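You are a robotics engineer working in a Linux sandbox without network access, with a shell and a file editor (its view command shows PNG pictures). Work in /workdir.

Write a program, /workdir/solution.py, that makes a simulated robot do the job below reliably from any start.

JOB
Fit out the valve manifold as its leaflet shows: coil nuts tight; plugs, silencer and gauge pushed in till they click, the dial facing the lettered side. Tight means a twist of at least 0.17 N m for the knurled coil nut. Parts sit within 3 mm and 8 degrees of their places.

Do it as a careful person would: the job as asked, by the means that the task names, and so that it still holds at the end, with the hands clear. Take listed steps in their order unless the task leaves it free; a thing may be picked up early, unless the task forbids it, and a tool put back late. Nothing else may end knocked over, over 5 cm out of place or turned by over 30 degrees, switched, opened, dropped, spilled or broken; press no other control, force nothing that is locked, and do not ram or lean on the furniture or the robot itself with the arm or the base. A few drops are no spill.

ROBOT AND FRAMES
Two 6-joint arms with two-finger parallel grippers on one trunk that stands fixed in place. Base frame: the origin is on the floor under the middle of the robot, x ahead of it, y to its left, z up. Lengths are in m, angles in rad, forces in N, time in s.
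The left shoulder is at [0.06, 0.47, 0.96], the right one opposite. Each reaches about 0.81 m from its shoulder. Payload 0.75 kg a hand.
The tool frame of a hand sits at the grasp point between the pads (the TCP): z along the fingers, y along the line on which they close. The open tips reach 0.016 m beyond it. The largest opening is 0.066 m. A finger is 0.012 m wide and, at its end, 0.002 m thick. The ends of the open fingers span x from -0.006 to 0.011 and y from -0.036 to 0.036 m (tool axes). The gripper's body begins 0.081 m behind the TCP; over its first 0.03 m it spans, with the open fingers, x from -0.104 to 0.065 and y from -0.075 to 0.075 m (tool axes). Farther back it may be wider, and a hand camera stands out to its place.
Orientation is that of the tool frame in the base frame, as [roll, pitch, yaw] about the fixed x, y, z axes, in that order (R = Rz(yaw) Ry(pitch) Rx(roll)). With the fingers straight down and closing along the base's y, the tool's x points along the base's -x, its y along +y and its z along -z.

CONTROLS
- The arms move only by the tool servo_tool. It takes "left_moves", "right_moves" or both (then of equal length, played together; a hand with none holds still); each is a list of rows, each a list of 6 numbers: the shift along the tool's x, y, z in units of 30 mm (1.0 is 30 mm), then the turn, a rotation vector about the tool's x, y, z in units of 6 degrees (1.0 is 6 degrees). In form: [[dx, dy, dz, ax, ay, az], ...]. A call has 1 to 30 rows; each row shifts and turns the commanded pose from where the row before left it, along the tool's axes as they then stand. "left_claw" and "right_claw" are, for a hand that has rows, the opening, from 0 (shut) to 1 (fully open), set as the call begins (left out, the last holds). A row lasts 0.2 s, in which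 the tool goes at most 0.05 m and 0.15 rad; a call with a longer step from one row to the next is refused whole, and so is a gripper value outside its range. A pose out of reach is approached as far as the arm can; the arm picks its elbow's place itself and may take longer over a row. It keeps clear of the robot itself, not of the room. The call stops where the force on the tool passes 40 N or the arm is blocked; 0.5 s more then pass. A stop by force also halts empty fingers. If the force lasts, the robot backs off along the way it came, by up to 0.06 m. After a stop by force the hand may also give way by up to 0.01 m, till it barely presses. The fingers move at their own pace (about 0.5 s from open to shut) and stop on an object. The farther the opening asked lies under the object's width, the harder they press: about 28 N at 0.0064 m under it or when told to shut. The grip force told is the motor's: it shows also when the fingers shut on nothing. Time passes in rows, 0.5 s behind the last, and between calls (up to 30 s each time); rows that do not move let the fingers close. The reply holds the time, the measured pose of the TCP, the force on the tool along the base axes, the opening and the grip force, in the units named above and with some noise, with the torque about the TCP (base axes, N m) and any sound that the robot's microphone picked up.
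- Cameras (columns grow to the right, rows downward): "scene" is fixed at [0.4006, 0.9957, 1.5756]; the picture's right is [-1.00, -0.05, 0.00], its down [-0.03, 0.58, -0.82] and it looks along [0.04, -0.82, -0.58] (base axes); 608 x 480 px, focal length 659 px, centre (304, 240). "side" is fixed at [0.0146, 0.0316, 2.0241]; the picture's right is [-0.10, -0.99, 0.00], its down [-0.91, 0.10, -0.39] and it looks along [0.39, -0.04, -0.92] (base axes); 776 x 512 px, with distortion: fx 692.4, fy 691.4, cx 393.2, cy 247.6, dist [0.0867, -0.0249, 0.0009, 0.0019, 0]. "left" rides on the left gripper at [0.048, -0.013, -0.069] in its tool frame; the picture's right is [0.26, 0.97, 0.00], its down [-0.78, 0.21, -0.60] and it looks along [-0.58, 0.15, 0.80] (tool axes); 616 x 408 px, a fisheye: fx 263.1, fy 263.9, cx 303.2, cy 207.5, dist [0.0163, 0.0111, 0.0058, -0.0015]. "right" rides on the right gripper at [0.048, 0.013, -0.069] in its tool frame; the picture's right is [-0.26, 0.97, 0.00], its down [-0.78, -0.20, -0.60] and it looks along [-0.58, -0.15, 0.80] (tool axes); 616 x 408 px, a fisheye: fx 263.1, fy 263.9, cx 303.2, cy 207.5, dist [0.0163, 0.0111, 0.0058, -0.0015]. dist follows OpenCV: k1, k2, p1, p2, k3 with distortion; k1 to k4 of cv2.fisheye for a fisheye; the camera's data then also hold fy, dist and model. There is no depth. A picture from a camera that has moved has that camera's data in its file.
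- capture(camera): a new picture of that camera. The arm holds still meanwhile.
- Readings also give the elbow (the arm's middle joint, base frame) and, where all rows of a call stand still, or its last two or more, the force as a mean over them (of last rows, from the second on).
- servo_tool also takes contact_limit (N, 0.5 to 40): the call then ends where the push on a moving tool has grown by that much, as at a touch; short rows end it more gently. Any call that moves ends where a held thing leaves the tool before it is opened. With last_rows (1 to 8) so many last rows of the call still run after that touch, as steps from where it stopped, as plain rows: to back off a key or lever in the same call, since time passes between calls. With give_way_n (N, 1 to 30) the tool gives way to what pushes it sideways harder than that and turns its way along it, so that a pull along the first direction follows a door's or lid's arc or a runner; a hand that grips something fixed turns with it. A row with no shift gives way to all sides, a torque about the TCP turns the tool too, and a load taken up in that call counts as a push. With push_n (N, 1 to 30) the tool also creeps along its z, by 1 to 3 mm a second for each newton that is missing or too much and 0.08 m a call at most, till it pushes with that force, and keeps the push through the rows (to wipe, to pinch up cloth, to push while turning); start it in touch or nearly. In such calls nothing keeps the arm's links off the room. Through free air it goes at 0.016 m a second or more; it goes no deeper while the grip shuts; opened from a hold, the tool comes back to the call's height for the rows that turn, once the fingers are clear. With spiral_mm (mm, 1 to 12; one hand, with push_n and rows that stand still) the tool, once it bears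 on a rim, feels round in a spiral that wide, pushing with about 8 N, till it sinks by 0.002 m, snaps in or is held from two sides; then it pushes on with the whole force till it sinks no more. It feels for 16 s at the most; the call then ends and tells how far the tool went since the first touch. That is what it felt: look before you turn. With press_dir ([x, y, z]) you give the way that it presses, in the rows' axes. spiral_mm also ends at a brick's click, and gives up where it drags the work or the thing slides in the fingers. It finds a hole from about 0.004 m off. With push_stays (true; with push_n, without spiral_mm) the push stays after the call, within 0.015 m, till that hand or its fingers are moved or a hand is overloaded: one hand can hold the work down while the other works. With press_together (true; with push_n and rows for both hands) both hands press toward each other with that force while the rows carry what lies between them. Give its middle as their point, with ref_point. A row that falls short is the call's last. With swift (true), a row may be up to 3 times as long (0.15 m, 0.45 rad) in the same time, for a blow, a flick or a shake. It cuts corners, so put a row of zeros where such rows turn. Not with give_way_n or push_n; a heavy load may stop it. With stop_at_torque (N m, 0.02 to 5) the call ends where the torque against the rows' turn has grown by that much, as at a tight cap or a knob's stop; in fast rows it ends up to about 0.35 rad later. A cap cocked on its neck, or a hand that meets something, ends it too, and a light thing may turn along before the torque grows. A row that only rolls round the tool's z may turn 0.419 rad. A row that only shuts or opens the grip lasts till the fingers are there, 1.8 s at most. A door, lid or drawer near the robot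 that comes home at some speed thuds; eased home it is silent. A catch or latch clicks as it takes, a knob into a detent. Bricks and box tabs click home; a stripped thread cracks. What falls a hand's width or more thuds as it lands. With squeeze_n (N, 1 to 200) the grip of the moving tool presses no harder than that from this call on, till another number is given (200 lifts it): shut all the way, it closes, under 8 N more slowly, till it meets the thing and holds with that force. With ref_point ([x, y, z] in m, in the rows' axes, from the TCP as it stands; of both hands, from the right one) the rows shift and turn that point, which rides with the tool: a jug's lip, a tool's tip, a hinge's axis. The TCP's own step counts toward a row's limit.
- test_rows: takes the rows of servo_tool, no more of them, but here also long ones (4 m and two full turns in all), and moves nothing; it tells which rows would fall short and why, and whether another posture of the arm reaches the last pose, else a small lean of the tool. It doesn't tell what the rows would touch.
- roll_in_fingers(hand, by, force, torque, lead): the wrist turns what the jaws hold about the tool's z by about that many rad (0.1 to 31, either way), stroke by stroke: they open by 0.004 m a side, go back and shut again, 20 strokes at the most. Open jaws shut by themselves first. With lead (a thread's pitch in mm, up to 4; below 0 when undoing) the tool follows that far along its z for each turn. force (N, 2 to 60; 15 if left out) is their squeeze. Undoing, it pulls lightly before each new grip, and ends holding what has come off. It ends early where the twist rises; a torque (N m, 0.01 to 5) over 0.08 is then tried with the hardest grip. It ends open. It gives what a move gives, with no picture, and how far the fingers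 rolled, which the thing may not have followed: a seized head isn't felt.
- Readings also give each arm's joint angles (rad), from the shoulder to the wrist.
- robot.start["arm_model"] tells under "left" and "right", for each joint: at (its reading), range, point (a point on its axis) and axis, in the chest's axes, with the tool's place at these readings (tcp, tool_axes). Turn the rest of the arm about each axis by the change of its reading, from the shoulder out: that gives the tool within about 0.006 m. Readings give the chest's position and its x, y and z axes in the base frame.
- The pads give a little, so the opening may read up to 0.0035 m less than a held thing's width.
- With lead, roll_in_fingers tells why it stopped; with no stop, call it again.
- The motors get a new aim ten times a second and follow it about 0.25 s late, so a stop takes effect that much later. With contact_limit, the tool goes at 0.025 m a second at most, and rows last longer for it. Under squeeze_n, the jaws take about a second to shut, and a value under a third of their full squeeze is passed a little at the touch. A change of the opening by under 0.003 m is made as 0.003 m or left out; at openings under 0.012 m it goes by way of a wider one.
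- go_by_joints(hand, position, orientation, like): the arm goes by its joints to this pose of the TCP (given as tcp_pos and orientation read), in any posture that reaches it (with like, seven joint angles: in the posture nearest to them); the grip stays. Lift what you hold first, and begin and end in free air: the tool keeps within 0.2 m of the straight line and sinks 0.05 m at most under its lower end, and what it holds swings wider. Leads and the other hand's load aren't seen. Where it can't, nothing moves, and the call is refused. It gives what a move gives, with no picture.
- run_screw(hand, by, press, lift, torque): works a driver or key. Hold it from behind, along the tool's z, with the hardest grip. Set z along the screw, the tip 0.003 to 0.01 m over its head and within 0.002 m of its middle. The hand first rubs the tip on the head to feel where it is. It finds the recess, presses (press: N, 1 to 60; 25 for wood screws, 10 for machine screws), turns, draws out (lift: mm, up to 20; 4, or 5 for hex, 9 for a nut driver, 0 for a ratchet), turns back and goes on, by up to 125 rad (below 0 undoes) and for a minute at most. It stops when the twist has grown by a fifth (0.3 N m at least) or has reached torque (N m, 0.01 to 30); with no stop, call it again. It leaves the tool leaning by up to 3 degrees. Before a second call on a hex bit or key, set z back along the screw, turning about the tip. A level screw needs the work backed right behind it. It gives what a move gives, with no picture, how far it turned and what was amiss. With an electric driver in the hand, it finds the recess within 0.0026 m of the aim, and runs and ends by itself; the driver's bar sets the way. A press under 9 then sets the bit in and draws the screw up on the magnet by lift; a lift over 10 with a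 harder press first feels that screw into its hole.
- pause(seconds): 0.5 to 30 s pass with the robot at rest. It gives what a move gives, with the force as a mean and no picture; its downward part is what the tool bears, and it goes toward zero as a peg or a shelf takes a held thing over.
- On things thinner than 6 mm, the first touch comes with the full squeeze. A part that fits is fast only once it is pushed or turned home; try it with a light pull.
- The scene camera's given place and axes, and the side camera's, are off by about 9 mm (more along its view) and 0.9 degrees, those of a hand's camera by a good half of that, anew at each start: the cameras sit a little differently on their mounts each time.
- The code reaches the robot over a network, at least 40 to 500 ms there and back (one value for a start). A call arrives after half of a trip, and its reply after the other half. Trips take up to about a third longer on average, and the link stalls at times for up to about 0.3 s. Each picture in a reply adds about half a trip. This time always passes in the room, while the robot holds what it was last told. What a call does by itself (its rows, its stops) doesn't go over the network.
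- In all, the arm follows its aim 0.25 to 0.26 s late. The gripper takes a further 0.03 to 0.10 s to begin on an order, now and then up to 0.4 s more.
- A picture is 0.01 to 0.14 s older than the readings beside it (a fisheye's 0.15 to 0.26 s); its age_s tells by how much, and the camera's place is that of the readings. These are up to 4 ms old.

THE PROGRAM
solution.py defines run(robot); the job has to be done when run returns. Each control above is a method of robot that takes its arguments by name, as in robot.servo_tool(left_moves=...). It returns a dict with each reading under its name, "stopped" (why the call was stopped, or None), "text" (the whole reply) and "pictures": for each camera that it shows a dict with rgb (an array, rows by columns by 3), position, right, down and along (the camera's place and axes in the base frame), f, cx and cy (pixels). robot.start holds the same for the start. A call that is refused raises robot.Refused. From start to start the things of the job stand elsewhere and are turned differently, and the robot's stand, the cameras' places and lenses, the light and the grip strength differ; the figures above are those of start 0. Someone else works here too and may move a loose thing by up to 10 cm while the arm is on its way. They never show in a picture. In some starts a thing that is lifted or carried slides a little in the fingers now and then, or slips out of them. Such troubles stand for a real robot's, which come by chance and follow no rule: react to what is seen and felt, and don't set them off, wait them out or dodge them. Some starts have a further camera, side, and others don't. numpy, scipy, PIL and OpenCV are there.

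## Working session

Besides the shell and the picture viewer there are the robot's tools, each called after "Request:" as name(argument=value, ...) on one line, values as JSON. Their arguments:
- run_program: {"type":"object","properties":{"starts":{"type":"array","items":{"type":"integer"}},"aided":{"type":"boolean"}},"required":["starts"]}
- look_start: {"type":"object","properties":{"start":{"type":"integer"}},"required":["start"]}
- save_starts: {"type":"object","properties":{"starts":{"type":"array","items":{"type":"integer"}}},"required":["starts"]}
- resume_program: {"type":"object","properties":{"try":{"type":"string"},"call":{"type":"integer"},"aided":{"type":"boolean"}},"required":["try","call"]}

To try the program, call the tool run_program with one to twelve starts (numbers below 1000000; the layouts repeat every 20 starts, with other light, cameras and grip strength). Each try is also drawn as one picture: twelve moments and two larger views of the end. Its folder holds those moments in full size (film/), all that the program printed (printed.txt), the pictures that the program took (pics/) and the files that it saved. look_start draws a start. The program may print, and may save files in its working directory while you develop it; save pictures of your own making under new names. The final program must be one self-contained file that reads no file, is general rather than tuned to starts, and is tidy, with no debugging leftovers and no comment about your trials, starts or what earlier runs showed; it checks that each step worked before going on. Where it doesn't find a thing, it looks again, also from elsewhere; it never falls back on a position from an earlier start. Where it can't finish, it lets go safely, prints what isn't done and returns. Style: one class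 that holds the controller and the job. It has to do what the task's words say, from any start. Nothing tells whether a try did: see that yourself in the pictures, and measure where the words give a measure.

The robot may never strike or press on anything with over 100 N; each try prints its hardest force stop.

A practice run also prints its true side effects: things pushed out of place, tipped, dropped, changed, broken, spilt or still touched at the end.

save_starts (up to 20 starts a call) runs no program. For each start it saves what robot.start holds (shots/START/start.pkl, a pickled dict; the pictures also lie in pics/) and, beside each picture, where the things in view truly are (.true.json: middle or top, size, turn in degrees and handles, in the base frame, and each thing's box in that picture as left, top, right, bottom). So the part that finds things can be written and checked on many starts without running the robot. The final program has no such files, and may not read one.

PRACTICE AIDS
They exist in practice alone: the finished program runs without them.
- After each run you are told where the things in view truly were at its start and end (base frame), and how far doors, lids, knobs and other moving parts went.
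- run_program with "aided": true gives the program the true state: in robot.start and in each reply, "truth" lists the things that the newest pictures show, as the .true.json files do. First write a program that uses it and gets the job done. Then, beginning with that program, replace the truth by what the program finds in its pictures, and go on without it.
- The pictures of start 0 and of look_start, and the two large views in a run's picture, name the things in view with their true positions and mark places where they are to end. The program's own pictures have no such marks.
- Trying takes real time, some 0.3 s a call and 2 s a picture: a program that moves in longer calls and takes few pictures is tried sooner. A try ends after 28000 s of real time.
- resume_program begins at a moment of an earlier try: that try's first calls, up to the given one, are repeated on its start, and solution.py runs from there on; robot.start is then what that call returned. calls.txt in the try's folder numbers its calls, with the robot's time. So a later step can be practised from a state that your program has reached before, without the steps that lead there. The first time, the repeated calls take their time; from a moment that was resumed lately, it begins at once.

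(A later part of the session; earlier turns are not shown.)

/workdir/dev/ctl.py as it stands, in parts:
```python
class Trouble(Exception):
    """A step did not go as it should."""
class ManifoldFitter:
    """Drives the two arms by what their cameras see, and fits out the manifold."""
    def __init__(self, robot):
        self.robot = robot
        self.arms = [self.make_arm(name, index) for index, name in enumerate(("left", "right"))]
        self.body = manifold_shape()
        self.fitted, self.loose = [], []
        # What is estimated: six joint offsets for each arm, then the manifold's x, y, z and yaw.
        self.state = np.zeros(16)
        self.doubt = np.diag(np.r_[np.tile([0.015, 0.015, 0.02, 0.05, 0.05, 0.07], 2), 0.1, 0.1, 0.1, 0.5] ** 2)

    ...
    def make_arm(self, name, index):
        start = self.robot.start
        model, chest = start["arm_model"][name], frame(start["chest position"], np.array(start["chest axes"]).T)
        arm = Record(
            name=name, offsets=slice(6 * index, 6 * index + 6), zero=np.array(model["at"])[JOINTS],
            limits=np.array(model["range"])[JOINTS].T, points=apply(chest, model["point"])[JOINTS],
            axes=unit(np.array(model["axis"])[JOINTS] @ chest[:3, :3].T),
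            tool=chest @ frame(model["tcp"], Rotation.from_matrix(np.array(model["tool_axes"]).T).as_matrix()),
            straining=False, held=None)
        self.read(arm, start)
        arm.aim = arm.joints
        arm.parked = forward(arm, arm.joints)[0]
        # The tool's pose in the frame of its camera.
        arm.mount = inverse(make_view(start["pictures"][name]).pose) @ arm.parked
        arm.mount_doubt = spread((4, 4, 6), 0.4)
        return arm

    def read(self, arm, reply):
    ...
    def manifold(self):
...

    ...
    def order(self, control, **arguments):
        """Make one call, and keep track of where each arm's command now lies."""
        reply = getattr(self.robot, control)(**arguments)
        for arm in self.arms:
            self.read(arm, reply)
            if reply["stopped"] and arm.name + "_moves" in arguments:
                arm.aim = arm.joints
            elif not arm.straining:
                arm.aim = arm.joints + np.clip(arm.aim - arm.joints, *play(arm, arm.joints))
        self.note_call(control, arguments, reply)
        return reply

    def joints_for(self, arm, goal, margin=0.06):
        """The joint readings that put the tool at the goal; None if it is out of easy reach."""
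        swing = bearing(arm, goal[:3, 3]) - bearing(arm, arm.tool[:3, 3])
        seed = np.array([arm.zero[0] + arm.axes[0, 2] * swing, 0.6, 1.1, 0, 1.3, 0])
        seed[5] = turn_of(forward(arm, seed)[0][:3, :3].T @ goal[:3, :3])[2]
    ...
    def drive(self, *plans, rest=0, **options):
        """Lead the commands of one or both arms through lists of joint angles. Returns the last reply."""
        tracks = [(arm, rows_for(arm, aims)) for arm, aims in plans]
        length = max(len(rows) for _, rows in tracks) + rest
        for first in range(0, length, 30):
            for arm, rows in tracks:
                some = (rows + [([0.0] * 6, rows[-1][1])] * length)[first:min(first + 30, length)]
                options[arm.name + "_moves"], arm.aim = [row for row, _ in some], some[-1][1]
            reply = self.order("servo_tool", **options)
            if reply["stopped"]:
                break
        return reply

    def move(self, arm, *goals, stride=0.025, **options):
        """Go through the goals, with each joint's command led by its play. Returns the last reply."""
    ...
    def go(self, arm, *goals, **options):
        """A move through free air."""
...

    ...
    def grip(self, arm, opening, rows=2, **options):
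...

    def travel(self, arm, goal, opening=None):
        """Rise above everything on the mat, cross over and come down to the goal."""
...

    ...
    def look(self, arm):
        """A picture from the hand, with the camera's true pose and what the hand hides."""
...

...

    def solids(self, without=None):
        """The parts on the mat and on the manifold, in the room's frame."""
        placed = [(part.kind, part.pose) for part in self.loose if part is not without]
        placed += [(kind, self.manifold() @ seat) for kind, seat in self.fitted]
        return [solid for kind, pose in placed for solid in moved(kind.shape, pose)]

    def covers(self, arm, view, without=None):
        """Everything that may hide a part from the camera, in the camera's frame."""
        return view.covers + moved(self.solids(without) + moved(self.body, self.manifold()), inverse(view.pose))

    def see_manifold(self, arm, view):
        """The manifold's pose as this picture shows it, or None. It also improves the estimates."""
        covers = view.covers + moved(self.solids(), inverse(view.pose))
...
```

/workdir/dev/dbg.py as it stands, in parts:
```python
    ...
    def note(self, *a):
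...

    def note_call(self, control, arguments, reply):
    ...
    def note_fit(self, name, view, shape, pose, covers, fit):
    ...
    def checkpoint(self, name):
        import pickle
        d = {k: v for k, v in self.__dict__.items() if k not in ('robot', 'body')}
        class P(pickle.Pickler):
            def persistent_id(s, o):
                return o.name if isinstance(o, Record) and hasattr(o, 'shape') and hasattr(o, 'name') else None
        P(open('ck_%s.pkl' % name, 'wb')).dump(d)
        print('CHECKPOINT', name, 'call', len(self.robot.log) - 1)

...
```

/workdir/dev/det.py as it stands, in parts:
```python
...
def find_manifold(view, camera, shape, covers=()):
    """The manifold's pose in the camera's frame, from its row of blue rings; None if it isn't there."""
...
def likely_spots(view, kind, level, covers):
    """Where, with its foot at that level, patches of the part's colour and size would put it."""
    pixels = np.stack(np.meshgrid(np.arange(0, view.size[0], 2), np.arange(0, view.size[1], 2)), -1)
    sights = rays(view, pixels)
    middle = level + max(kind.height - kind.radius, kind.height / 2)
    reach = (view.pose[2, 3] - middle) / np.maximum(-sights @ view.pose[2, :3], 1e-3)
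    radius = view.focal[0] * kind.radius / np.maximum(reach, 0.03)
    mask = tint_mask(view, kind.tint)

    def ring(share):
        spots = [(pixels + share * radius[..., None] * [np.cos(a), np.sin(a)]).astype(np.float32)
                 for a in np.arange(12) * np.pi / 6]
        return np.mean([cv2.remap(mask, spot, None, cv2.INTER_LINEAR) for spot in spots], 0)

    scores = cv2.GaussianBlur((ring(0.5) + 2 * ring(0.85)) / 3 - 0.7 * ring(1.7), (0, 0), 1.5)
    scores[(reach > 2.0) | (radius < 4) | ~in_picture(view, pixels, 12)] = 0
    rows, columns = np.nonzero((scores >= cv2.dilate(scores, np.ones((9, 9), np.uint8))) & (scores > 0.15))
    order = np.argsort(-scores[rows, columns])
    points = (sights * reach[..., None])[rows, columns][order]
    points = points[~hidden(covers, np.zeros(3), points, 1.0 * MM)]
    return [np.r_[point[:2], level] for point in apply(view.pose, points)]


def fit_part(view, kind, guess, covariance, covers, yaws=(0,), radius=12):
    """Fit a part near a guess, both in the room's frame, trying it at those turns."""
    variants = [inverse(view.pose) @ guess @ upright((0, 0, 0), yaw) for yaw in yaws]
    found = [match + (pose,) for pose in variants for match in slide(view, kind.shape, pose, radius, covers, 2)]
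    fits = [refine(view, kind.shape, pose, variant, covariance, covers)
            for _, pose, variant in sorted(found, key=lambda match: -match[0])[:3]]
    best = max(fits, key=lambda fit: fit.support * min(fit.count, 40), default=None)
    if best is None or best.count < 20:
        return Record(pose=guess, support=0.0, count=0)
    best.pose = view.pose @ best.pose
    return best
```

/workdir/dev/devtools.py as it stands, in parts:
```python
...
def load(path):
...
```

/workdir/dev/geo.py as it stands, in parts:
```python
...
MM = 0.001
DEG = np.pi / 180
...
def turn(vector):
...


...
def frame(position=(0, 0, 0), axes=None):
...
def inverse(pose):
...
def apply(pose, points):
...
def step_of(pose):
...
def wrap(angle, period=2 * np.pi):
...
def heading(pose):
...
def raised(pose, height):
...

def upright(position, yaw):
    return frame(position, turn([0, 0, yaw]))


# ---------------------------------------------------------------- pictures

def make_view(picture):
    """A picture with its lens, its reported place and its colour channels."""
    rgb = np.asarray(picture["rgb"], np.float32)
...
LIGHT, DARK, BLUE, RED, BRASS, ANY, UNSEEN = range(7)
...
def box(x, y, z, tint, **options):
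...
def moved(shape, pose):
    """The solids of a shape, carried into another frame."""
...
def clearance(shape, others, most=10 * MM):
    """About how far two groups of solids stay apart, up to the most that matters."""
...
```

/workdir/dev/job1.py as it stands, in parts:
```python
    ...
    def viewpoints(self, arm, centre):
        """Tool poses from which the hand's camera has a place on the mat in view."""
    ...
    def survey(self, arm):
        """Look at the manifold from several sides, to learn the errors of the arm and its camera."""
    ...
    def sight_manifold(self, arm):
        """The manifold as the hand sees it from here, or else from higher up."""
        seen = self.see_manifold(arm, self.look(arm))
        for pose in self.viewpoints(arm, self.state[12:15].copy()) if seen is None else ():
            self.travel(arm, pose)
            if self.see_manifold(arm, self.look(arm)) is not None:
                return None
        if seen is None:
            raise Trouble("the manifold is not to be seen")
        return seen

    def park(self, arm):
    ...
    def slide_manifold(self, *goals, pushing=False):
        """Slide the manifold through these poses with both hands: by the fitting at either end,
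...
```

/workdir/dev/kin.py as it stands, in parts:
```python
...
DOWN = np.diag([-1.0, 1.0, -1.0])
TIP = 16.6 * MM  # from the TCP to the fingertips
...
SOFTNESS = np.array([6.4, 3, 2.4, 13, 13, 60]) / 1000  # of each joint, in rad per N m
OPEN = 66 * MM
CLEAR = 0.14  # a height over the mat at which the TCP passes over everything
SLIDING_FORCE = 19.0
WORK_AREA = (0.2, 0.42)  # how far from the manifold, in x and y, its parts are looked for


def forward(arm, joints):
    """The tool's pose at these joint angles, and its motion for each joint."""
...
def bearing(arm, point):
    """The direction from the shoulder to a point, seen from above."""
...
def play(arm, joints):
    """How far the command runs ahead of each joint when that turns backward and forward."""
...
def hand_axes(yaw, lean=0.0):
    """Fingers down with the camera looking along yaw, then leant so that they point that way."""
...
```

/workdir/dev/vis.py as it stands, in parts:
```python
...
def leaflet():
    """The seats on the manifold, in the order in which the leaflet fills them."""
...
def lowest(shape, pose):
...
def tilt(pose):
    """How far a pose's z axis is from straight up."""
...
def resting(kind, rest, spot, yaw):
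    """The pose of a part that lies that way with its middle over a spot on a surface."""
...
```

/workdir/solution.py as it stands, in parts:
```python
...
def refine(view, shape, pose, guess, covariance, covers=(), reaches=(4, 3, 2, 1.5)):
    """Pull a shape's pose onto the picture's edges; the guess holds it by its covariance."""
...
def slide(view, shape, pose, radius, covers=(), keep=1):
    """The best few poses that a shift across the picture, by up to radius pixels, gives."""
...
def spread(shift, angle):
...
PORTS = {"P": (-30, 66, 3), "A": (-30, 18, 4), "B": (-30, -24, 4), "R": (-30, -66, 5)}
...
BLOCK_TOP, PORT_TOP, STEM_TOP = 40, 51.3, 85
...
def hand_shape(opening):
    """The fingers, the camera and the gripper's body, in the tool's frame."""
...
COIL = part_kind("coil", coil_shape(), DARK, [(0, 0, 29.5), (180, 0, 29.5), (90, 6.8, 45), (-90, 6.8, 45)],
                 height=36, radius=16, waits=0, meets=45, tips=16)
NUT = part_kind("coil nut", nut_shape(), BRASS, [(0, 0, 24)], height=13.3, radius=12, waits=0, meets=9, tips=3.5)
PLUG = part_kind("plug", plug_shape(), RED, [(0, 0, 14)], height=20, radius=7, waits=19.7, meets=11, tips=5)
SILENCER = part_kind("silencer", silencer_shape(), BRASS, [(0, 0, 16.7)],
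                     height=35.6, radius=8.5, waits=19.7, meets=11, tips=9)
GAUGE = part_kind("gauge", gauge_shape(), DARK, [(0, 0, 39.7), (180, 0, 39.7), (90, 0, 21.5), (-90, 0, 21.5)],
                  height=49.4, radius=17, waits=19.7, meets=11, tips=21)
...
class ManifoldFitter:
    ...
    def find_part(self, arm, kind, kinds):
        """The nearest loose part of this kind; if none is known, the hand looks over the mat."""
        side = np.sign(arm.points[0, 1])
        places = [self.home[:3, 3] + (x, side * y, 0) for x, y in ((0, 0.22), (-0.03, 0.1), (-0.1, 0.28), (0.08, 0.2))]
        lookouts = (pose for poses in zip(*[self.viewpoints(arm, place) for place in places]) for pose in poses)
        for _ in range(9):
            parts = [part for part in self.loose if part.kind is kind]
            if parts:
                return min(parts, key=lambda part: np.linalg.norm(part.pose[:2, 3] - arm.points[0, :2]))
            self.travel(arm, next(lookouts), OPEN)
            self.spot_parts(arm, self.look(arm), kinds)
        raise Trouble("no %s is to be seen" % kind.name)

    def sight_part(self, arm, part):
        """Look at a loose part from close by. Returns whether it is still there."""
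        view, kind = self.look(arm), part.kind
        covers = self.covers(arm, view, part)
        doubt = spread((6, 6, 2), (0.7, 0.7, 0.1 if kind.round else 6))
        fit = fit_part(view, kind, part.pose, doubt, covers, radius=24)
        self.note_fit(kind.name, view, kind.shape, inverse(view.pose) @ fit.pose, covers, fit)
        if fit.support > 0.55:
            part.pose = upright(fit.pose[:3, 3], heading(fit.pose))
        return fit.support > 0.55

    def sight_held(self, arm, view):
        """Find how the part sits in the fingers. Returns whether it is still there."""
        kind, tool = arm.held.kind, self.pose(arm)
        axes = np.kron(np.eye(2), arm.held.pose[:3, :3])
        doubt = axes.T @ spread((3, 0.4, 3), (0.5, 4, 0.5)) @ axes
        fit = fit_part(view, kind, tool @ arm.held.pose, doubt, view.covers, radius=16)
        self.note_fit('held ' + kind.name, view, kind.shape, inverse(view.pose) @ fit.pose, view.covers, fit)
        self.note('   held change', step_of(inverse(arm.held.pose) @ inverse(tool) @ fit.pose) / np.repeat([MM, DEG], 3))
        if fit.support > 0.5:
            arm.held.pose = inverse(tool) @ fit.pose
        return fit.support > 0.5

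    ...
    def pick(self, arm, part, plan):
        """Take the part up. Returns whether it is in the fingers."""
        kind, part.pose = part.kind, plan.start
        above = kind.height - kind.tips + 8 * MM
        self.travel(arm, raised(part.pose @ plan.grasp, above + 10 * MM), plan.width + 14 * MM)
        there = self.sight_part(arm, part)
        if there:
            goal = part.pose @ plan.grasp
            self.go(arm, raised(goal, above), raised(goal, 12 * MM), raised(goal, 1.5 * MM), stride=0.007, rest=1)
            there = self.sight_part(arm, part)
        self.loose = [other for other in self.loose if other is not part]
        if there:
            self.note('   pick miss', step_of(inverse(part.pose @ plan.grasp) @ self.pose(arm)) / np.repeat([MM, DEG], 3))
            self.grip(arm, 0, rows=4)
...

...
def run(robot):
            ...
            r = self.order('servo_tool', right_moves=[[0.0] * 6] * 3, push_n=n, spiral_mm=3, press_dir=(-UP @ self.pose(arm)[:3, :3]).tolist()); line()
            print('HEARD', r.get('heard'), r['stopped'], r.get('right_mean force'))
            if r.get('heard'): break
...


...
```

```bash
cd /workdir/dev; python3 - <<'E'
s=open('det.py').read()
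a=s.index("def fit_part")
s=s[:a]+'''def fit_part(view, shape, guesses, shift, angle, covers, radius=12):
    """Fit a part near the best of some guesses. These, and the doubts (mm, degrees), are in the room's axes."""
    variants = [inverse(view.pose) @ guess for guess in guesses]
    found = [match + (pose,) for pose in variants for match in slide(view, shape, pose, radius, covers, 2)]
    fits = []
    for _, pose, variant in sorted(found, key=lambda match: -match[0])[:3 + len(guesses) // 12]:
        axes = np.kron(np.eye(2), (view.pose @ variant)[:3, :3])
        fits.append(refine(view, shape, pose, variant, axes.T @ spread(shift, angle) @ axes, covers))
    best = max(fits, key=lambda fit: fit.support * fit.count ** 0.25, default=None)
    if best is None or best.count < 20:
        return Record(pose=guesses[0], support=0.0, count=0)
    best.pose = view.pose @ best.pose
    return best
'''
s=s.replace('''    """Where, with its foot at that level, patches of the part's colour and size would put it."""''','''    """Where, with its middle at that level, patches of the part's colour and size would put it."""''')
s=s.replace("""    middle = level + max(kind.height - kind.radius, kind.height / 2)
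    reach = (view.pose[2, 3] - middle)""","""    reach = (view.pose[2, 3] - level)""")
s=s.replace("    return [np.r_[point[:2], level] for point in apply(view.pose, points)]","    return apply(view.pose, points)")
open('det.py','w').write(s)

s=open('ctl.py').read()
s=s.replace("""        self.fitted, self.loose = [], []
""","""        self.seats, self.fitted = leaflet(), []
        self.loose, self.holder_spots = [], []
        self.home = self.lost_at = None
""")
s=s.replace("""        self.note_call(control, arguments, reply)
        return reply
""","""        self.note_call(control, arguments, reply)
        for arm in self.arms:
            if arm.held is not None and arm.opening < 6 * MM:
                name, self.lost_at, arm.held = arm.held.kind.name, self.pose(arm)[:3, 3], None
                raise Trouble("the %s slipped out of the fingers" % name)
        return reply
""")
a=s.index("    def solids("); b=s.index("    def covers(")
s=s[:a]+'''    def solids(self, without=None):
        """The parts on the mat and on the manifold, and their holder, in the room's frame."""
        placed = [(part.kind, part.pose) for part in self.loose if part is not without]
        placed += [(seat.kind, self.manifold() @ seat.pose) for seat in self.fitted]
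        solids = [solid for kind, pose in placed for solid in moved(kind.shape, pose)]
        if self.holder_spots:
            low, high = np.min(self.holder_spots, 0) / MM, np.max(self.holder_spots, 0) / MM
            solids.append(box((low[0] - 25, high[0] + 25), (low[1] - 28, high[1] + 28),
                              (low[2] - 20, low[2] - 3), UNSEEN, spacing=10))
        return solids

'''+s[b:]
open('ctl.py','w').write(s)
E
cat > job2.py <<'E'

    # ------------------------------------------------------------ finding the parts

    def missing(self, kind):
        """How many parts of this kind are neither fitted nor known to lie somewhere."""
        return kind.count - sum(thing.kind is kind for thing in self.fitted + self.loose)

    def surface(self, point):
        """The height of what a part would lie on there."""
        x, y, _ = np.abs(apply(inverse(self.manifold()), point)) / MM
        if x < 48 and y < 88:
            return self.state[14] + BLOCK_TOP * MM
        near = [spot[2] for spot in self.holder_spots if np.abs(point - spot)[:2].max() < 40 * MM]
        return near[0] if near else self.state[14]

    def guesses(self, view, kind, spot, fallen):
        """The poses that a part seen at a spot may have: as it waits to be fitted, or as it may have fallen."""
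        yaws = np.arange(24) * 15 * DEG
        if not fallen:
            foot = np.r_[spot[:2], self.state[14] + kind.waits]
            return [upright(foot, yaw) for yaw in yaws[:1 if kind.round else None]]
        sight = (spot - view.pose[:3, 3]) / (spot - view.pose[:3, 3])[2]
        for height in (BLOCK_TOP * MM, PLUG.waits, 0):
            foot = spot + height * sight
            foot[2] = self.surface(foot)
            if foot[2] > self.state[14] + height - 8 * MM:
                break
        return [resting(kind, rest, foot, yaw) for rest in kind.rests
                for yaw in yaws[:1 if kind.round and abs(rest[2, 2]) > 0.9 else None]]

    def spot_parts(self, arm, view, kind, fallen):
        """Note the parts of this kind that a picture shows."""
        covers = self.covers(arm, view)
        middle = kind.radius if fallen else kind.waits + max(kind.height - kind.radius, kind.height / 2)
        spots = likely_spots(view, kind, self.state[14] + middle, covers)
        for spot in [spot for spot in spots if np.all(np.abs(spot - self.home[:3, 3])[:2] < WORK_AREA)][:6]:
            if self.missing(kind) > 0:
                doubts = ((15, 15, 8), (4, 4, 15)) if fallen else ((15, 15, 2), (1, 1, 15))
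                shape = kind.whole if fallen else kind.shape
                fit = fit_part(view, shape, self.guesses(view, kind, spot, fallen), *doubts, covers)
                self.note('spot', kind.name, fallen, fit.pose[:3, 3] * 1000, tilt(fit.pose) / DEG, fit.support, fit.count)
                apart = all(np.linalg.norm((fit.pose - part.pose)[:3, 3]) > 12 * MM for part in self.loose)
                if fit.support > 0.7 and apart:
                    self.note_fit(kind.name, view, shape, inverse(view.pose) @ fit.pose, covers, fit)
                    self.loose.append(Record(kind=kind, pose=fit.pose))
                    covers = self.covers(arm, view)
                    if kind.tube and not fallen:
                        self.holder_spots.append(fit.pose[:3, 3])

    def find_part(self, arm, kind):
        """The nearest loose part of this kind. While some are missing, the hand looks over the mat."""
        side = np.sign(arm.points[0, 1])
        places = [self.home[:3, 3] + (x, side * y, 0) for x, y in ((0, 0.22), (-0.03, 0.1), (-0.1, 0.28), (0.08, 0.2))]
        if self.lost_at is not None:
            places.insert(0, np.r_[self.lost_at[:2], self.state[14]])
        lookouts = [pose for poses in zip(*[self.viewpoints(arm, place) for place in places]) for pose in poses]
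        for index, pose in enumerate(lookouts[:10]):
            if self.missing(kind) > 0:
                self.travel(arm, pose, OPEN)
                view = self.look(arm)
                for other in (PLUG, SILENCER, GAUGE) if kind.tube else (COIL, NUT):
                    self.spot_parts(arm, view, other, fallen=False)
                if index or self.lost_at is not None:
                    self.spot_parts(arm, view, kind, fallen=True)
        self.lost_at = None
        parts = [part for part in self.loose if part.kind is kind]
        if not parts:
            raise Trouble("no %s is to be seen" % kind.name)
        return min(parts, key=lambda part: np.linalg.norm(part.pose[:2, 3] - self.state[12:14]))

    def sight_part(self, arm, part):
        """Look at a loose part from close by. Returns whether it is still there."""
        view, kind = self.look(arm), part.kind
        covers = self.covers(arm, view, part)
        standing = tilt(part.pose) < 4 * DEG
        shape = kind.shape if standing else kind.whole
        fit = fit_part(view, shape, [part.pose], (6, 6, 3), (0.7, 0.7, 6) if standing else (3, 3, 6), covers, radius=24)
        self.note_fit(kind.name, view, shape, inverse(view.pose) @ fit.pose, covers, fit)
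        if fit.support > 0.55:
            part.pose = untwisted(fit.pose, part.pose) if kind.round else fit.pose
        return fit.support > 0.55

    def sight_held(self, arm, view):
        """Find how the part sits in the fingers. It may have slid along them, or turned between them."""
        kind, held = arm.held.kind, arm.held
        from_tool = Record(**{**vars(view), "pose": inverse(arm.mount)})
        guesses = [frame((0, 0, depth * MM)) @ held.pose for depth in (0, 5)]
        fit = fit_part(from_tool, kind.whole, guesses, (3, 0.4, 3), (0.5, 4, 0.5), view.covers, radius=16)
        self.note_fit('held ' + kind.name, view, kind.whole, arm.mount @ fit.pose, view.covers, fit)
        self.note('   held change', step_of(inverse(held.pose) @ fit.pose) / np.repeat([MM, DEG], 3))
        if fit.support > 0.5:
            held.pose = fit.pose
        return fit.support > 0.5

    # ------------------------------------------------------------ taking and carrying a part

    def ease(self, arm, tool, opening, obstacles):
        """What it costs to have the hand there: infinite if it can't get there or touches something."""
        joints = self.joints_for(arm, tool, margin=0.12)
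        if joints is None or self.joints_for(arm, raised(tool, self.state[14] + CLEAR - tool[2, 3]), 0.03) is None:
            return np.inf
        hand = moved(hand_shape(opening), tool)
        gap = min(clearance(hand, obstacles, 8 * MM), lowest(hand[-2:], np.eye(4)) - self.state[14])
        cost = abs(joints[5]) + 2 * abs(joints[3]) + 15 * (np.pi - tilt(tool)) + (8 * MM - gap) / MM
        return cost if gap > 1.5 * MM else np.inf

    def grasps(self, part):
        """The ways to take a part as it lies: its pose, the tool's pose on it, the width, and a rank."""
        kind, standing = part.kind, tilt(part.pose) < 30 * DEG
        floor = lowest(kind.shape, part.pose)
        poses = [part.pose]
        if kind.round and abs(part.pose[2, 2]) > 0.7:
            poses = [part.pose @ upright((0, 0, 0), yaw) for yaw in np.arange(24) * 15 * DEG]
        elif kind.round:
            level = np.arctan2(part.pose[2, 1], part.pose[2, 0])
            poses = [part.pose @ upright((0, 0, 0), level + yaw) for yaw in (0, np.pi)]
        for pose in poses:
            for rank, (yaw, offset, width) in enumerate(kind.grips):
                for lean in np.arange(-180, 180, 10) * DEG:
                    tool = pose @ frame((offset, 0, kind.waist), hand_axes(yaw, lean)) @ frame((0, 0, 5 * MM - TIP))
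                    if tilt(tool) > 135 * DEG and abs(tool[2, 1]) < 0.4:
                        corner = apply(tool, np.array([[-6, 0, 16.6], [11, 0, 16.6]]) * MM)[:, 2].min()
                        tool = raised(tool, max(floor + (3 if standing else 1) * MM - corner, 0))
                        yield Record(pose=pose, grasp=inverse(pose) @ tool, width=width, rank=rank)

    def plan_move(self, arm, part, places, most_lean):
        """The best way to take the part and set it at one of the places (pose, cost); None if there is none."""
        obstacles, best = self.solids(part) + moved(self.body, self.manifold()), None
        for way in sorted(self.grasps(part), key=lambda way: -tilt(way.pose @ way.grasp)):
            least = way.rank + 15 * (np.pi - tilt(way.pose @ way.grasp))
            ends = [(cost + 15 * (np.pi - tilt(place @ way.grasp)), cost, place) for place, cost in places
                    if np.pi - tilt(place @ way.grasp) < most_lean]
            if not ends or best is not None and least + min(end[0] for end in ends) >= best.cost:
                continue
            start = way.rank + self.ease(arm, way.pose @ way.grasp, way.width + 14 * MM, obstacles)
            for least, cost, place in sorted(ends, key=lambda end: end[0]):
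                if start + least < (np.inf if best is None else best.cost - 0.5):
                    cost += start + self.ease(arm, place @ way.grasp, way.width + 8 * MM, obstacles)
                    if cost < (np.inf if best is None else best.cost):
                        best = Record(cost=cost, end=place, **vars(way))
        return best

    def take(self, arm, part, plan):
        """Close the fingers on the part, looking at it twice on the way down."""
        kind, part.pose = part.kind, plan.pose
        tool = part.pose @ plan.grasp
        above = -lowest(kind.shape, frame(axes=DOWN) @ part.pose) - tool[2, 3] + TIP + 8 * MM
        self.travel(arm, raised(tool, above + 10 * MM), plan.width + 14 * MM)
        there = self.sight_part(arm, part)
        if there:
            tool = part.pose @ plan.grasp
            self.go(arm, raised(tool, above), stride=0.007)
            self.move(arm, raised(tool, 1.5 * MM), stride=0.005, contact_limit=12, rest=1)
            there = self.sight_part(arm, part)
            miss = step_of(inverse(part.pose @ plan.grasp) @ self.pose(arm))
            self.note('   pick miss', miss / np.repeat([MM, DEG], 3))
            if there and np.abs(miss[:3]).max() > 6 * MM:
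                raise Trouble("the fingers didn't get round the %s" % kind.name)
        self.loose = [other for other in self.loose if other is not part]
        if there:
            self.grip(arm, 0, rows=4)
        if not there or abs(arm.opening + 1 * MM - plan.width) > 4 * MM:
            self.lost_at = part.pose[:3, 3]
            raise Trouble("the %s isn't where it was" % kind.name)
        pose = inverse(self.pose(arm)) @ part.pose
        pose[1, 3] = inverse(plan.grasp)[1, 3]
        arm.held = Record(kind=kind, pose=pose, width=plan.width)

    def rise(self, arm, height=45 * MM):
        self.go(arm, raised(self.pose(arm), 15 * MM), raised(self.pose(arm), height), stride=0.012)

    def held_at(self, arm, place):
        """Where the held part is, seen from a place."""
        return step_of(inverse(place) @ self.pose(arm) @ arm.held.pose)

    def touch_down(self, arm, place, depth=8 * MM):
        """Lower the held part until it bears on something. Returns how high over the place that is."""
        self.move(arm, raised(place, -depth) @ inverse(arm.held.pose), stride=0.004, contact_limit=6)
        self.note('   touch', self.held_at(arm, place) / np.repeat([MM, DEG], 3))
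        return (self.pose(arm) @ arm.held.pose - place)[2, 3]

    def release(self, arm):
        width, arm.held = arm.held.width, None
        self.grip(arm, width + 16 * MM)
        self.rise(arm)

    def free_places(self, arm, kind):
        """Poses on the mat beside the manifold, each with a cost: the handier for fitting, the lower."""
        side, places = np.sign(arm.points[0, 1]), []
        spots = apply(self.manifold(), [(x, side * y, 0) for y in (0.18, 0.21) for x in (0.02, 0.05)])
        spot = max(spots, key=lambda spot: min([np.linalg.norm((part.pose[:3, 3] - spot)[:2])
                                                for part in self.loose] + [0.07]))
        for rest in kind.rests:
            for yaw in np.arange(12) * 30 * DEG:
                pose = resting(kind, rest, spot, yaw)
                lying = abs(pose[2, 2]) < 0.7
                turned = np.arctan2(-pose[1, 2], -pose[0, 2]) - bearing(arm, spot) if lying else yaw
                for spin in np.arange(4) * np.pi / 2 if kind.round and lying else (0,):
                    places.append((pose @ upright((0, 0, 0), spin), 60 * tilt(pose) + 10 * abs(wrap(turned))))
        return places

    def put_down(self, arm, place):
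        """Carry the held part to a place on the mat and leave it there."""
        self.travel(arm, raised(place, 25 * MM) @ inverse(arm.held.pose))
        self.sight_held(arm, self.look(arm))
        self.go(arm, raised(place, 12 * MM) @ inverse(arm.held.pose), stride=0.005)
        self.touch_down(arm, place, 14 * MM)
        self.lost_at = place[:3, 3]
        self.release(arm)

    # ------------------------------------------------------------ fitting a part

    def line_up(self, arm, seat, turned):
        """Hold the part just over where it first meets the manifold. Returns its place in the room."""
        kind, over = seat.kind, 9 * MM
        self.travel(arm, raised(self.manifold() @ turned, kind.meets + 18 * MM) @ inverse(arm.held.pose))
        for _ in range(5):
            view = self.look(arm)
            self.sight_held(arm, view)
            seen = self.see_manifold(arm, view)
            if seen is None:
                self.sight_manifold(arm)
                self.travel(arm, raised(self.manifold() @ turned, kind.meets + 18 * MM) @ inverse(arm.held.pose))
                continue
            place = upright(apply(seen, turned[:3, 3]), heading(seen @ turned))
            miss = self.held_at(arm, place)
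            self.note('   line', miss / np.repeat([MM, DEG], 3))
            if np.linalg.norm(miss[:2]) > 25 * MM:
                self.travel(arm, raised(place, kind.meets + 18 * MM) @ inverse(arm.held.pose))
                continue
            self.go(arm, raised(place, kind.meets + over) @ inverse(arm.held.pose), stride=0.004, rest=1)
            if over < 9 * MM and np.linalg.norm(self.held_at(arm, place)[:2]) < 1.5 * MM:
                self.note('   line', self.held_at(arm, place) / np.repeat([MM, DEG], 3))
                return place
            over = max(over - 4 * MM, 3 * MM)
        raise Trouble("the %s doesn't line up with its seat" % kind.name)

    def feel_in(self, arm, force, width):
        """Press the held part down and feel round for its hole. Returns the reply."""
        return self.order("servo_tool", push_n=force, spiral_mm=width, press_dir=(-self.pose(arm)[2, :3]).tolist(),
                          **{arm.name + "_moves": [[0.0] * 6] * 3})

    def slip_on(self, arm, place):
        """Let a coil down over its stem and between the two ribs."""
        height = self.touch_down(arm, place)
        if height > 30 * MM:
            self.feel_in(arm, 8, 4)
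        for swing in (0, 3, -3):
            if height > 2.2 * MM:
                height = self.touch_down(arm, place @ upright((0, 0, 0), swing * DEG))
        if height > 30 * MM:
            raise Trouble("the coil doesn't go over its stem")
        self.release(arm)

    def roll(self, arm, angle, pace=0.4, **options):
        """Turn the last joint alone, to this reading. Returns the reply."""
        count = int(abs(arm.aim[5] - angle) / pace) + 1
        rows = [[0, 0, 0, 0, 0, (arm.aim[5] - angle) / count / (6 * DEG)]] * count
        arm.aim = np.r_[arm.aim[:5], angle]
        return self.order("servo_tool", **{arm.name + "_moves": rows}, **options)

    def screw_on(self, arm, place):
        """Set a nut on its thread and turn it, stroke by stroke, until the twist shows that it is tight."""
        height = self.touch_down(arm, place)
        hold, width, arm.held = place @ inverse(arm.held.pose), arm.held.width, None
        for stroke in range(12):
            if self.roll(arm, -STROKE, stop_at_torque=0.15)["stopped"] and arm.joints[5] > 0.7 - STROKE:
                reply = self.roll(arm, arm.joints[5] - 0.6, pace=0.05, stop_at_torque=0.3)
                self.note('   twist', arm.torque, reply.get(arm.name + '_mean force'))
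                if -arm.torque[2] > TIGHT:
                    break
            if arm.opening < width - 6 * MM:
                raise Trouble("the coil nut came off its thread")
            self.grip(arm, width + 14 * MM)
            self.roll(arm, STROKE)
            joints = np.r_[self.reach(arm, raised(hold, max(height - stroke * PITCH, 0) / 2))[:5], STROKE]
            self.drive((arm, [joints + play(arm, joints).mean(0)]))
            self.grip(arm, 0)
        else:
            raise Trouble("the coil nut doesn't get tight")
        self.grip(arm, width + 16 * MM)
        self.rise(arm)

    def press(self, arm, force):
        """Push straight down, leading each soft joint by its share of the load, and ease off again."""
        start = arm.joints
        lead = SOFTNESS * (-force * forward(arm, start)[1][2]) + play(arm, start).mean(0)
        arm.straining = True
        try:
            heard = [self.drive((arm, np.linspace(arm.aim, start + lead, 8)[1:]), rest=1).get("heard")]
            heard.append(self.drive((arm, np.linspace(arm.aim, arm.joints, 4)[1:])).get("heard"))
        finally:
            arm.straining = False
        return "snap" in str(heard)

    def push_in(self, arm, place):
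        """Feel a tube end into its port and push it until it clicks."""
        clicked = "snap" in str(self.feel_in(arm, 12, 3).get("heard"))
        self.note('   felt', self.held_at(arm, place) / np.repeat([MM, DEG], 3))
        if not clicked and self.held_at(arm, place)[2] > 6 * MM:
            raise Trouble("the %s doesn't find its port" % arm.held.kind.name)
        for force in (20, 27, 34):
            clicked = clicked or self.press(arm, force)
            self.note('   pressed', self.held_at(arm, place) / np.repeat([MM, DEG], 3))
        self.release(arm)
        if not clicked:
            raise Trouble("no click")

    def inspect(self, arm, seat):
        """Look at a seat. Returns the part's pose as seen from there, or None if it shows no part."""
        view, kind = self.look(arm), seat.kind
        seen = self.see_manifold(arm, view)
        place = (self.manifold() if seen is None else seen) @ seat.pose
        covers = self.covers(arm, view)
        guesses = [raised(place, share * kind.meets) for share in (0, 0.3, 0.8)]
        fit = fit_part(view, kind.shape, guesses, (0.5, 0.5, 5), (1, 1, 8), covers)
        self.note_fit('seated ' + kind.name, view, kind.shape, inverse(view.pose) @ fit.pose, covers, fit)
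        self.note('SEATED', seat.name, step_of(inverse(place) @ fit.pose) / np.repeat([MM, DEG], 3))
        return inverse(place) @ fit.pose if fit.support > 0.55 else None

    def fit(self, arm, seat):
        """One attempt to get a part to its seat."""
        kind = seat.kind
        part = self.find_part(arm, kind)
        turns = np.arange(24) * 15 * DEG if kind.round else (0,)
        places = [(self.manifold() @ seat.pose @ upright((0, 0, 0), yaw), 0) for yaw in turns]
        plan = self.plan_move(arm, part, places, (3 if kind is NUT else 52) * DEG)
        direct = plan is not None
        plan = plan or self.plan_move(arm, part, self.free_places(arm, kind), 52 * DEG)
        if plan is None:
            raise Trouble("the %s lies where the hand can't take it" % kind.name)
        self.note('plan', direct, plan.cost, step_of(plan.grasp), plan.pose[:3, 3])
        turned = inverse(self.manifold()) @ plan.end
        self.take(arm, part, plan)
        self.rise(arm)
        if not direct:
            return self.put_down(arm, plan.end)
        place = self.line_up(arm, seat, turned)
        (self.push_in if kind.tube else self.screw_on if kind is NUT else self.slip_on)(arm, place)
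        found = self.inspect(arm, seat)
        if found is None:
            self.lost_at = place[:3, 3]
        elif found[2, 3] < 2.3 * MM and (kind.round or abs(heading(found)) < 5 * DEG):
            self.fitted.append(seat)
        else:
            self.loose.append(Record(kind=kind, pose=self.manifold() @ seat.pose @ found))

    def let_go(self, arm):
        """After a mishap: set down what the hand holds, open it and lift it clear."""
        if arm.held is not None:
            self.rise(arm)
            kind = arm.held.kind
            tools = [(self.ease(arm, pose @ inverse(arm.held.pose), arm.opening, self.solids()) + cost, pose)
                     for pose, cost in self.free_places(arm, kind)]
            self.put_down(arm, min(tools, key=lambda option: option[0])[1])
        else:
            self.grip(arm, min(arm.opening + 16 * MM, OPEN))
            self.rise(arm)

    def fill(self, arm, seats):
        """Fill the seats in their order, trying again where a part is moved, slips or doesn't go home."""
        for seat in seats:
            for _ in range(8):
                try:
                    self.fit(arm, seat)
                except Trouble as trouble:
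                    print("%s: %s" % (seat.name, trouble))
                    self.let_go(arm)
                if any(seat is other for other in self.fitted):
                    break
            else:
                raise Trouble("the %s isn't in place" % seat.name)
            self.checkpoint(seat.name.replace(' ', ''))

    # ------------------------------------------------------------ the job

    def find_work(self):
        """A first sight of the manifold: by the fixed cameras, or else by the hands'."""
        for name in ("scene", "side"):
            if name in self.robot.start["pictures"]:
                view = make_view(self.robot.start["pictures"][name])
                fit = find_manifold(view, view.pose, self.body)
                if fit is not None:
                    pose = view.pose @ fit.pose
                    self.state[12:] = np.r_[pose[:3, 3], heading(pose)]
                    return
        raise Trouble("the manifold is not to be seen")

    def work(self):
        left, right = self.arms
        self.find_work()
        for arm in self.arms:
            self.park(arm)
            self.survey(arm)
            self.park(arm)
        self.home = self.manifold()
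        self.checkpoint('a')
        _, y, z = self.home[:3, 3]
        self.slide_manifold(upright((0.405, y, z), 0), upright((0.405, 0.07, z), 0))
        self.park(right)
        self.checkpoint('L')
        self.fill(left, self.seats[:6])
        self.slide_manifold(upright((0.425, -0.065, z), 0))
        self.park(left)
        self.checkpoint('R')
        self.fill(right, self.seats[6:])
        self.slide_manifold(self.home, pushing=True)
        for arm in self.arms:
            self.park(arm)
E
python3 - <<'E'
s=open('/workdir/dev/geo.py').read()
s=s.replace('''def upright(position, yaw):
    return frame(position, turn([0, 0, yaw]))
''','''def upright(position, yaw):
    return frame(position, turn([0, 0, yaw]))


def untwisted(pose, like):
    """The pose, turned about its own z axis so as to come nearest to another."""
    return pose @ upright((0, 0, 0), heading(inverse(pose) @ like))
''')
open('/workdir/dev/geo.py','w').write(s)
s=open('/workdir/dev/kin.py').read()
s=s.replace("SLIDING_FORCE = 19.0\n","SLIDING_FORCE = 19.0\nSTROKE = 2.9  # how far the last joint turns to either side\nPITCH = 1.25 * MM\nTIGHT = 0.22  # N m: the twist asked for, and what the joint's friction may add to its reading\n")
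open('/workdir/dev/kin.py','w').write(s)
s=open('/workdir/dev/dbg.py').read()
s=s.replace("print('CHECKPOINT', name, 'call', len(self.robot.log) - 1)","print('CHECKPOINT', name, 'call', len(self.robot.log) - 1, 'clock', round(time.time() % 10000))")
open('/workdir/dev/dbg.py','w').write(s)
E
sh mk.sh job1.py job2.py xt.py; cat > t2.py <<'E'
import time,pickle,numpy as np
exec(open('../solution.py').read().split('import pickle, traceback')[0])
np.set_printoptions(precision=2,suppress=True,linewidth=170)
class R: pass
r=R(); r.start=pickle.load(open('../shots/6/start.pkl','rb'))
F=ManifoldFitter(r); left,right=F.arms
z=0.748
F.home=upright((.55,-.03,z),0)
def part(k,x,y,yaw=0): return Record(kind=k,pose=upright((x,y,z+k.waits),yaw*DEG))
F.loose=[part(COIL,.57,.26,70),part(COIL,.57,.194,-8),part(COIL,.57,.128,-80)]+[part(NUT,.49,y) for y in(.26,.194,.128)]+[part(PLUG,.52,-.21),part(PLUG,.52,-.29),part(SILENCER,.59,-.29),part(GAUGE,.59,-.21)]
F.holder_spots=[p.pose[:3,3] for p in F.loose[6:]]
if __name__=='__main__':
  for i,seat in enumerate(F.seats):
    arm=left if i<6 else right
    F.state[12:]=(.405,.07,z,0) if i<6 else (.425,-.065,z,0)
    kind=seat.kind; p=min([p for p in F.loose if p.kind is kind],key=lambda part: np.linalg.norm(part.pose[:2, 3] - F.state[12:14]))
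    t=time.time()
    turns = np.arange(24) * 15 * DEG if kind.round else (0,)
    plan=F.plan_move(arm,p,[(F.manifold() @ seat.pose @ upright((0, 0, 0), yaw), 0) for yaw in turns],(3 if kind is NUT else 52)*DEG)
    print(seat.name,p.pose[:2,3],'%.1fs'%(time.time()-t),plan and ('cost %.1f lean %.0f rank %d'%(plan.cost,180-tilt(plan.grasp)/DEG,plan.rank),F.joints_for(arm,plan.pose@plan.grasp),F.joints_for(arm,plan.end@plan.grasp),plan.grasp[:3,3]*1000))
    F.loose=[q for q in F.loose if q is not p]; F.fitted.append(seat)
    if i in(5,9):
        for holds,op in (([frame(np.array([-55, side * 93, 37]) * MM,hand_axes(-side * np.pi / 4, 35 * DEG)) for side in (1, -1)],24),([frame(np.array([x, y + side * 3, 60]) * MM, hand_axes(-side * np.pi / 2, 35 * DEG)) for (x, y, _), side in ((PORTS["P"], 1), (PORTS["R"], -1))],34)):
            print('  slide clearance',[round(1000*clearance(moved(hand_shape(op*MM),F.manifold()@h),F.solids()),1) for h in holds])
E
python3 t2.py
```

```text
coil 1 [0.57 0.13] 1.1s ('cost 16.7 lean 20 rank 0', array([ 0.5 ,  1.  ,  0.92,  0.32,  1.02, -1.04]), array([ 1.  ,  0.84,  1.1 , -0.34,  1.04,  1.15]), array([-3.97,  0.  , 31.9 ]))
coil 2 [0.57 0.19] 0.3s ('cost 3.9 lean 0 rank 0', array([0.5 , 1.05, 0.78, 0.  , 1.31, 0.36]), array([0.83, 0.82, 1.09, 0.  , 1.23, 0.83]), array([ 0. ,  0. , 32.6]))
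coil 3 [0.57 0.26] 0.4s ('cost 5.1 lean 0 rank 0', array([0.39, 0.92, 1.04, 0.  , 1.18, 1.61]), array([0.75, 0.68, 1.36, 0.  , 1.11, 0.75]), array([ 0. ,  0. , 32.6]))
coil nut 1 [0.49 0.13] 6.5s ('cost 6.8 lean 0 rank 0', array([ 0.67,  0.93,  1.07, -0.  ,  1.14, -2.47]), array([ 0.89,  1.02,  0.63, -0.  ,  1.5 ,  0.11]), array([ 0. ,  0. , 19.6]))
coil nut 2 [0.49 0.19] 31.8s ('cost 4.3 lean 0 rank 0', array([ 0.57,  0.8 ,  1.33, -0.  ,  1.01,  0.05]), array([ 0.83,  0.79,  1.06, -0.  ,  1.29,  0.04]), array([ 0. ,  0. , 19.6]))
coil nut 3 [0.49 0.26] 30.9s ('cost 4.4 lean 0 rank 0', array([ 0.45,  0.71,  1.52, -0.  ,  0.92, -0.07]), array([ 0.75,  0.64,  1.33, -0.  ,  1.16, -0.03]), array([ 0. ,  0. , 19.6]))
  slide clearance [10.0, 10.0]
  slide clearance [np.float64(4.1), np.float64(4.1)]
plug in port A [ 0.52 -0.21] 13.0s ('cost 1.6 lean 0 rank 0', array([ 0.51,  0.82,  1.21,  0.  ,  1.11, -0.01]), array([0.9 , 0.81, 1.11, 0.  , 1.22, 0.11]), array([ 0. ,  0. , 22.1]))
plug in port B [ 0.52 -0.29] 17.5s ('cost 1.7 lean 0 rank 0', array([0.37, 0.71, 1.43, 0.  , 1.01, 0.11]), array([0.85, 0.69, 1.33, 0.  , 1.12, 0.06]), array([ 0. ,  0. , 22.1]))
silencer in port R [ 0.59 -0.29] 2.2s ('cost 0.3 lean 0 rank 0', array([0.33, 0.93, 0.97, 0.  , 1.24, 0.06]), array([0.79, 0.59, 1.5 , 0.  , 1.05, 0.27]), array([ 0. ,  0. , 26.6]))
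gauge in port P [ 0.59 -0.21] 0.2s ('cost 1.4 lean 0 rank 0', array([0.46, 1.09, 0.62, 0.  , 1.44, 0.45]), array([0.95, 0.97, 0.74, 0.  , 1.43, 0.95]), array([ 0. ,  0. , 39.6]))
  slide clearance [10.0, 10.0]
  slide clearance [np.float64(4.1), np.float64(4.1)]
```

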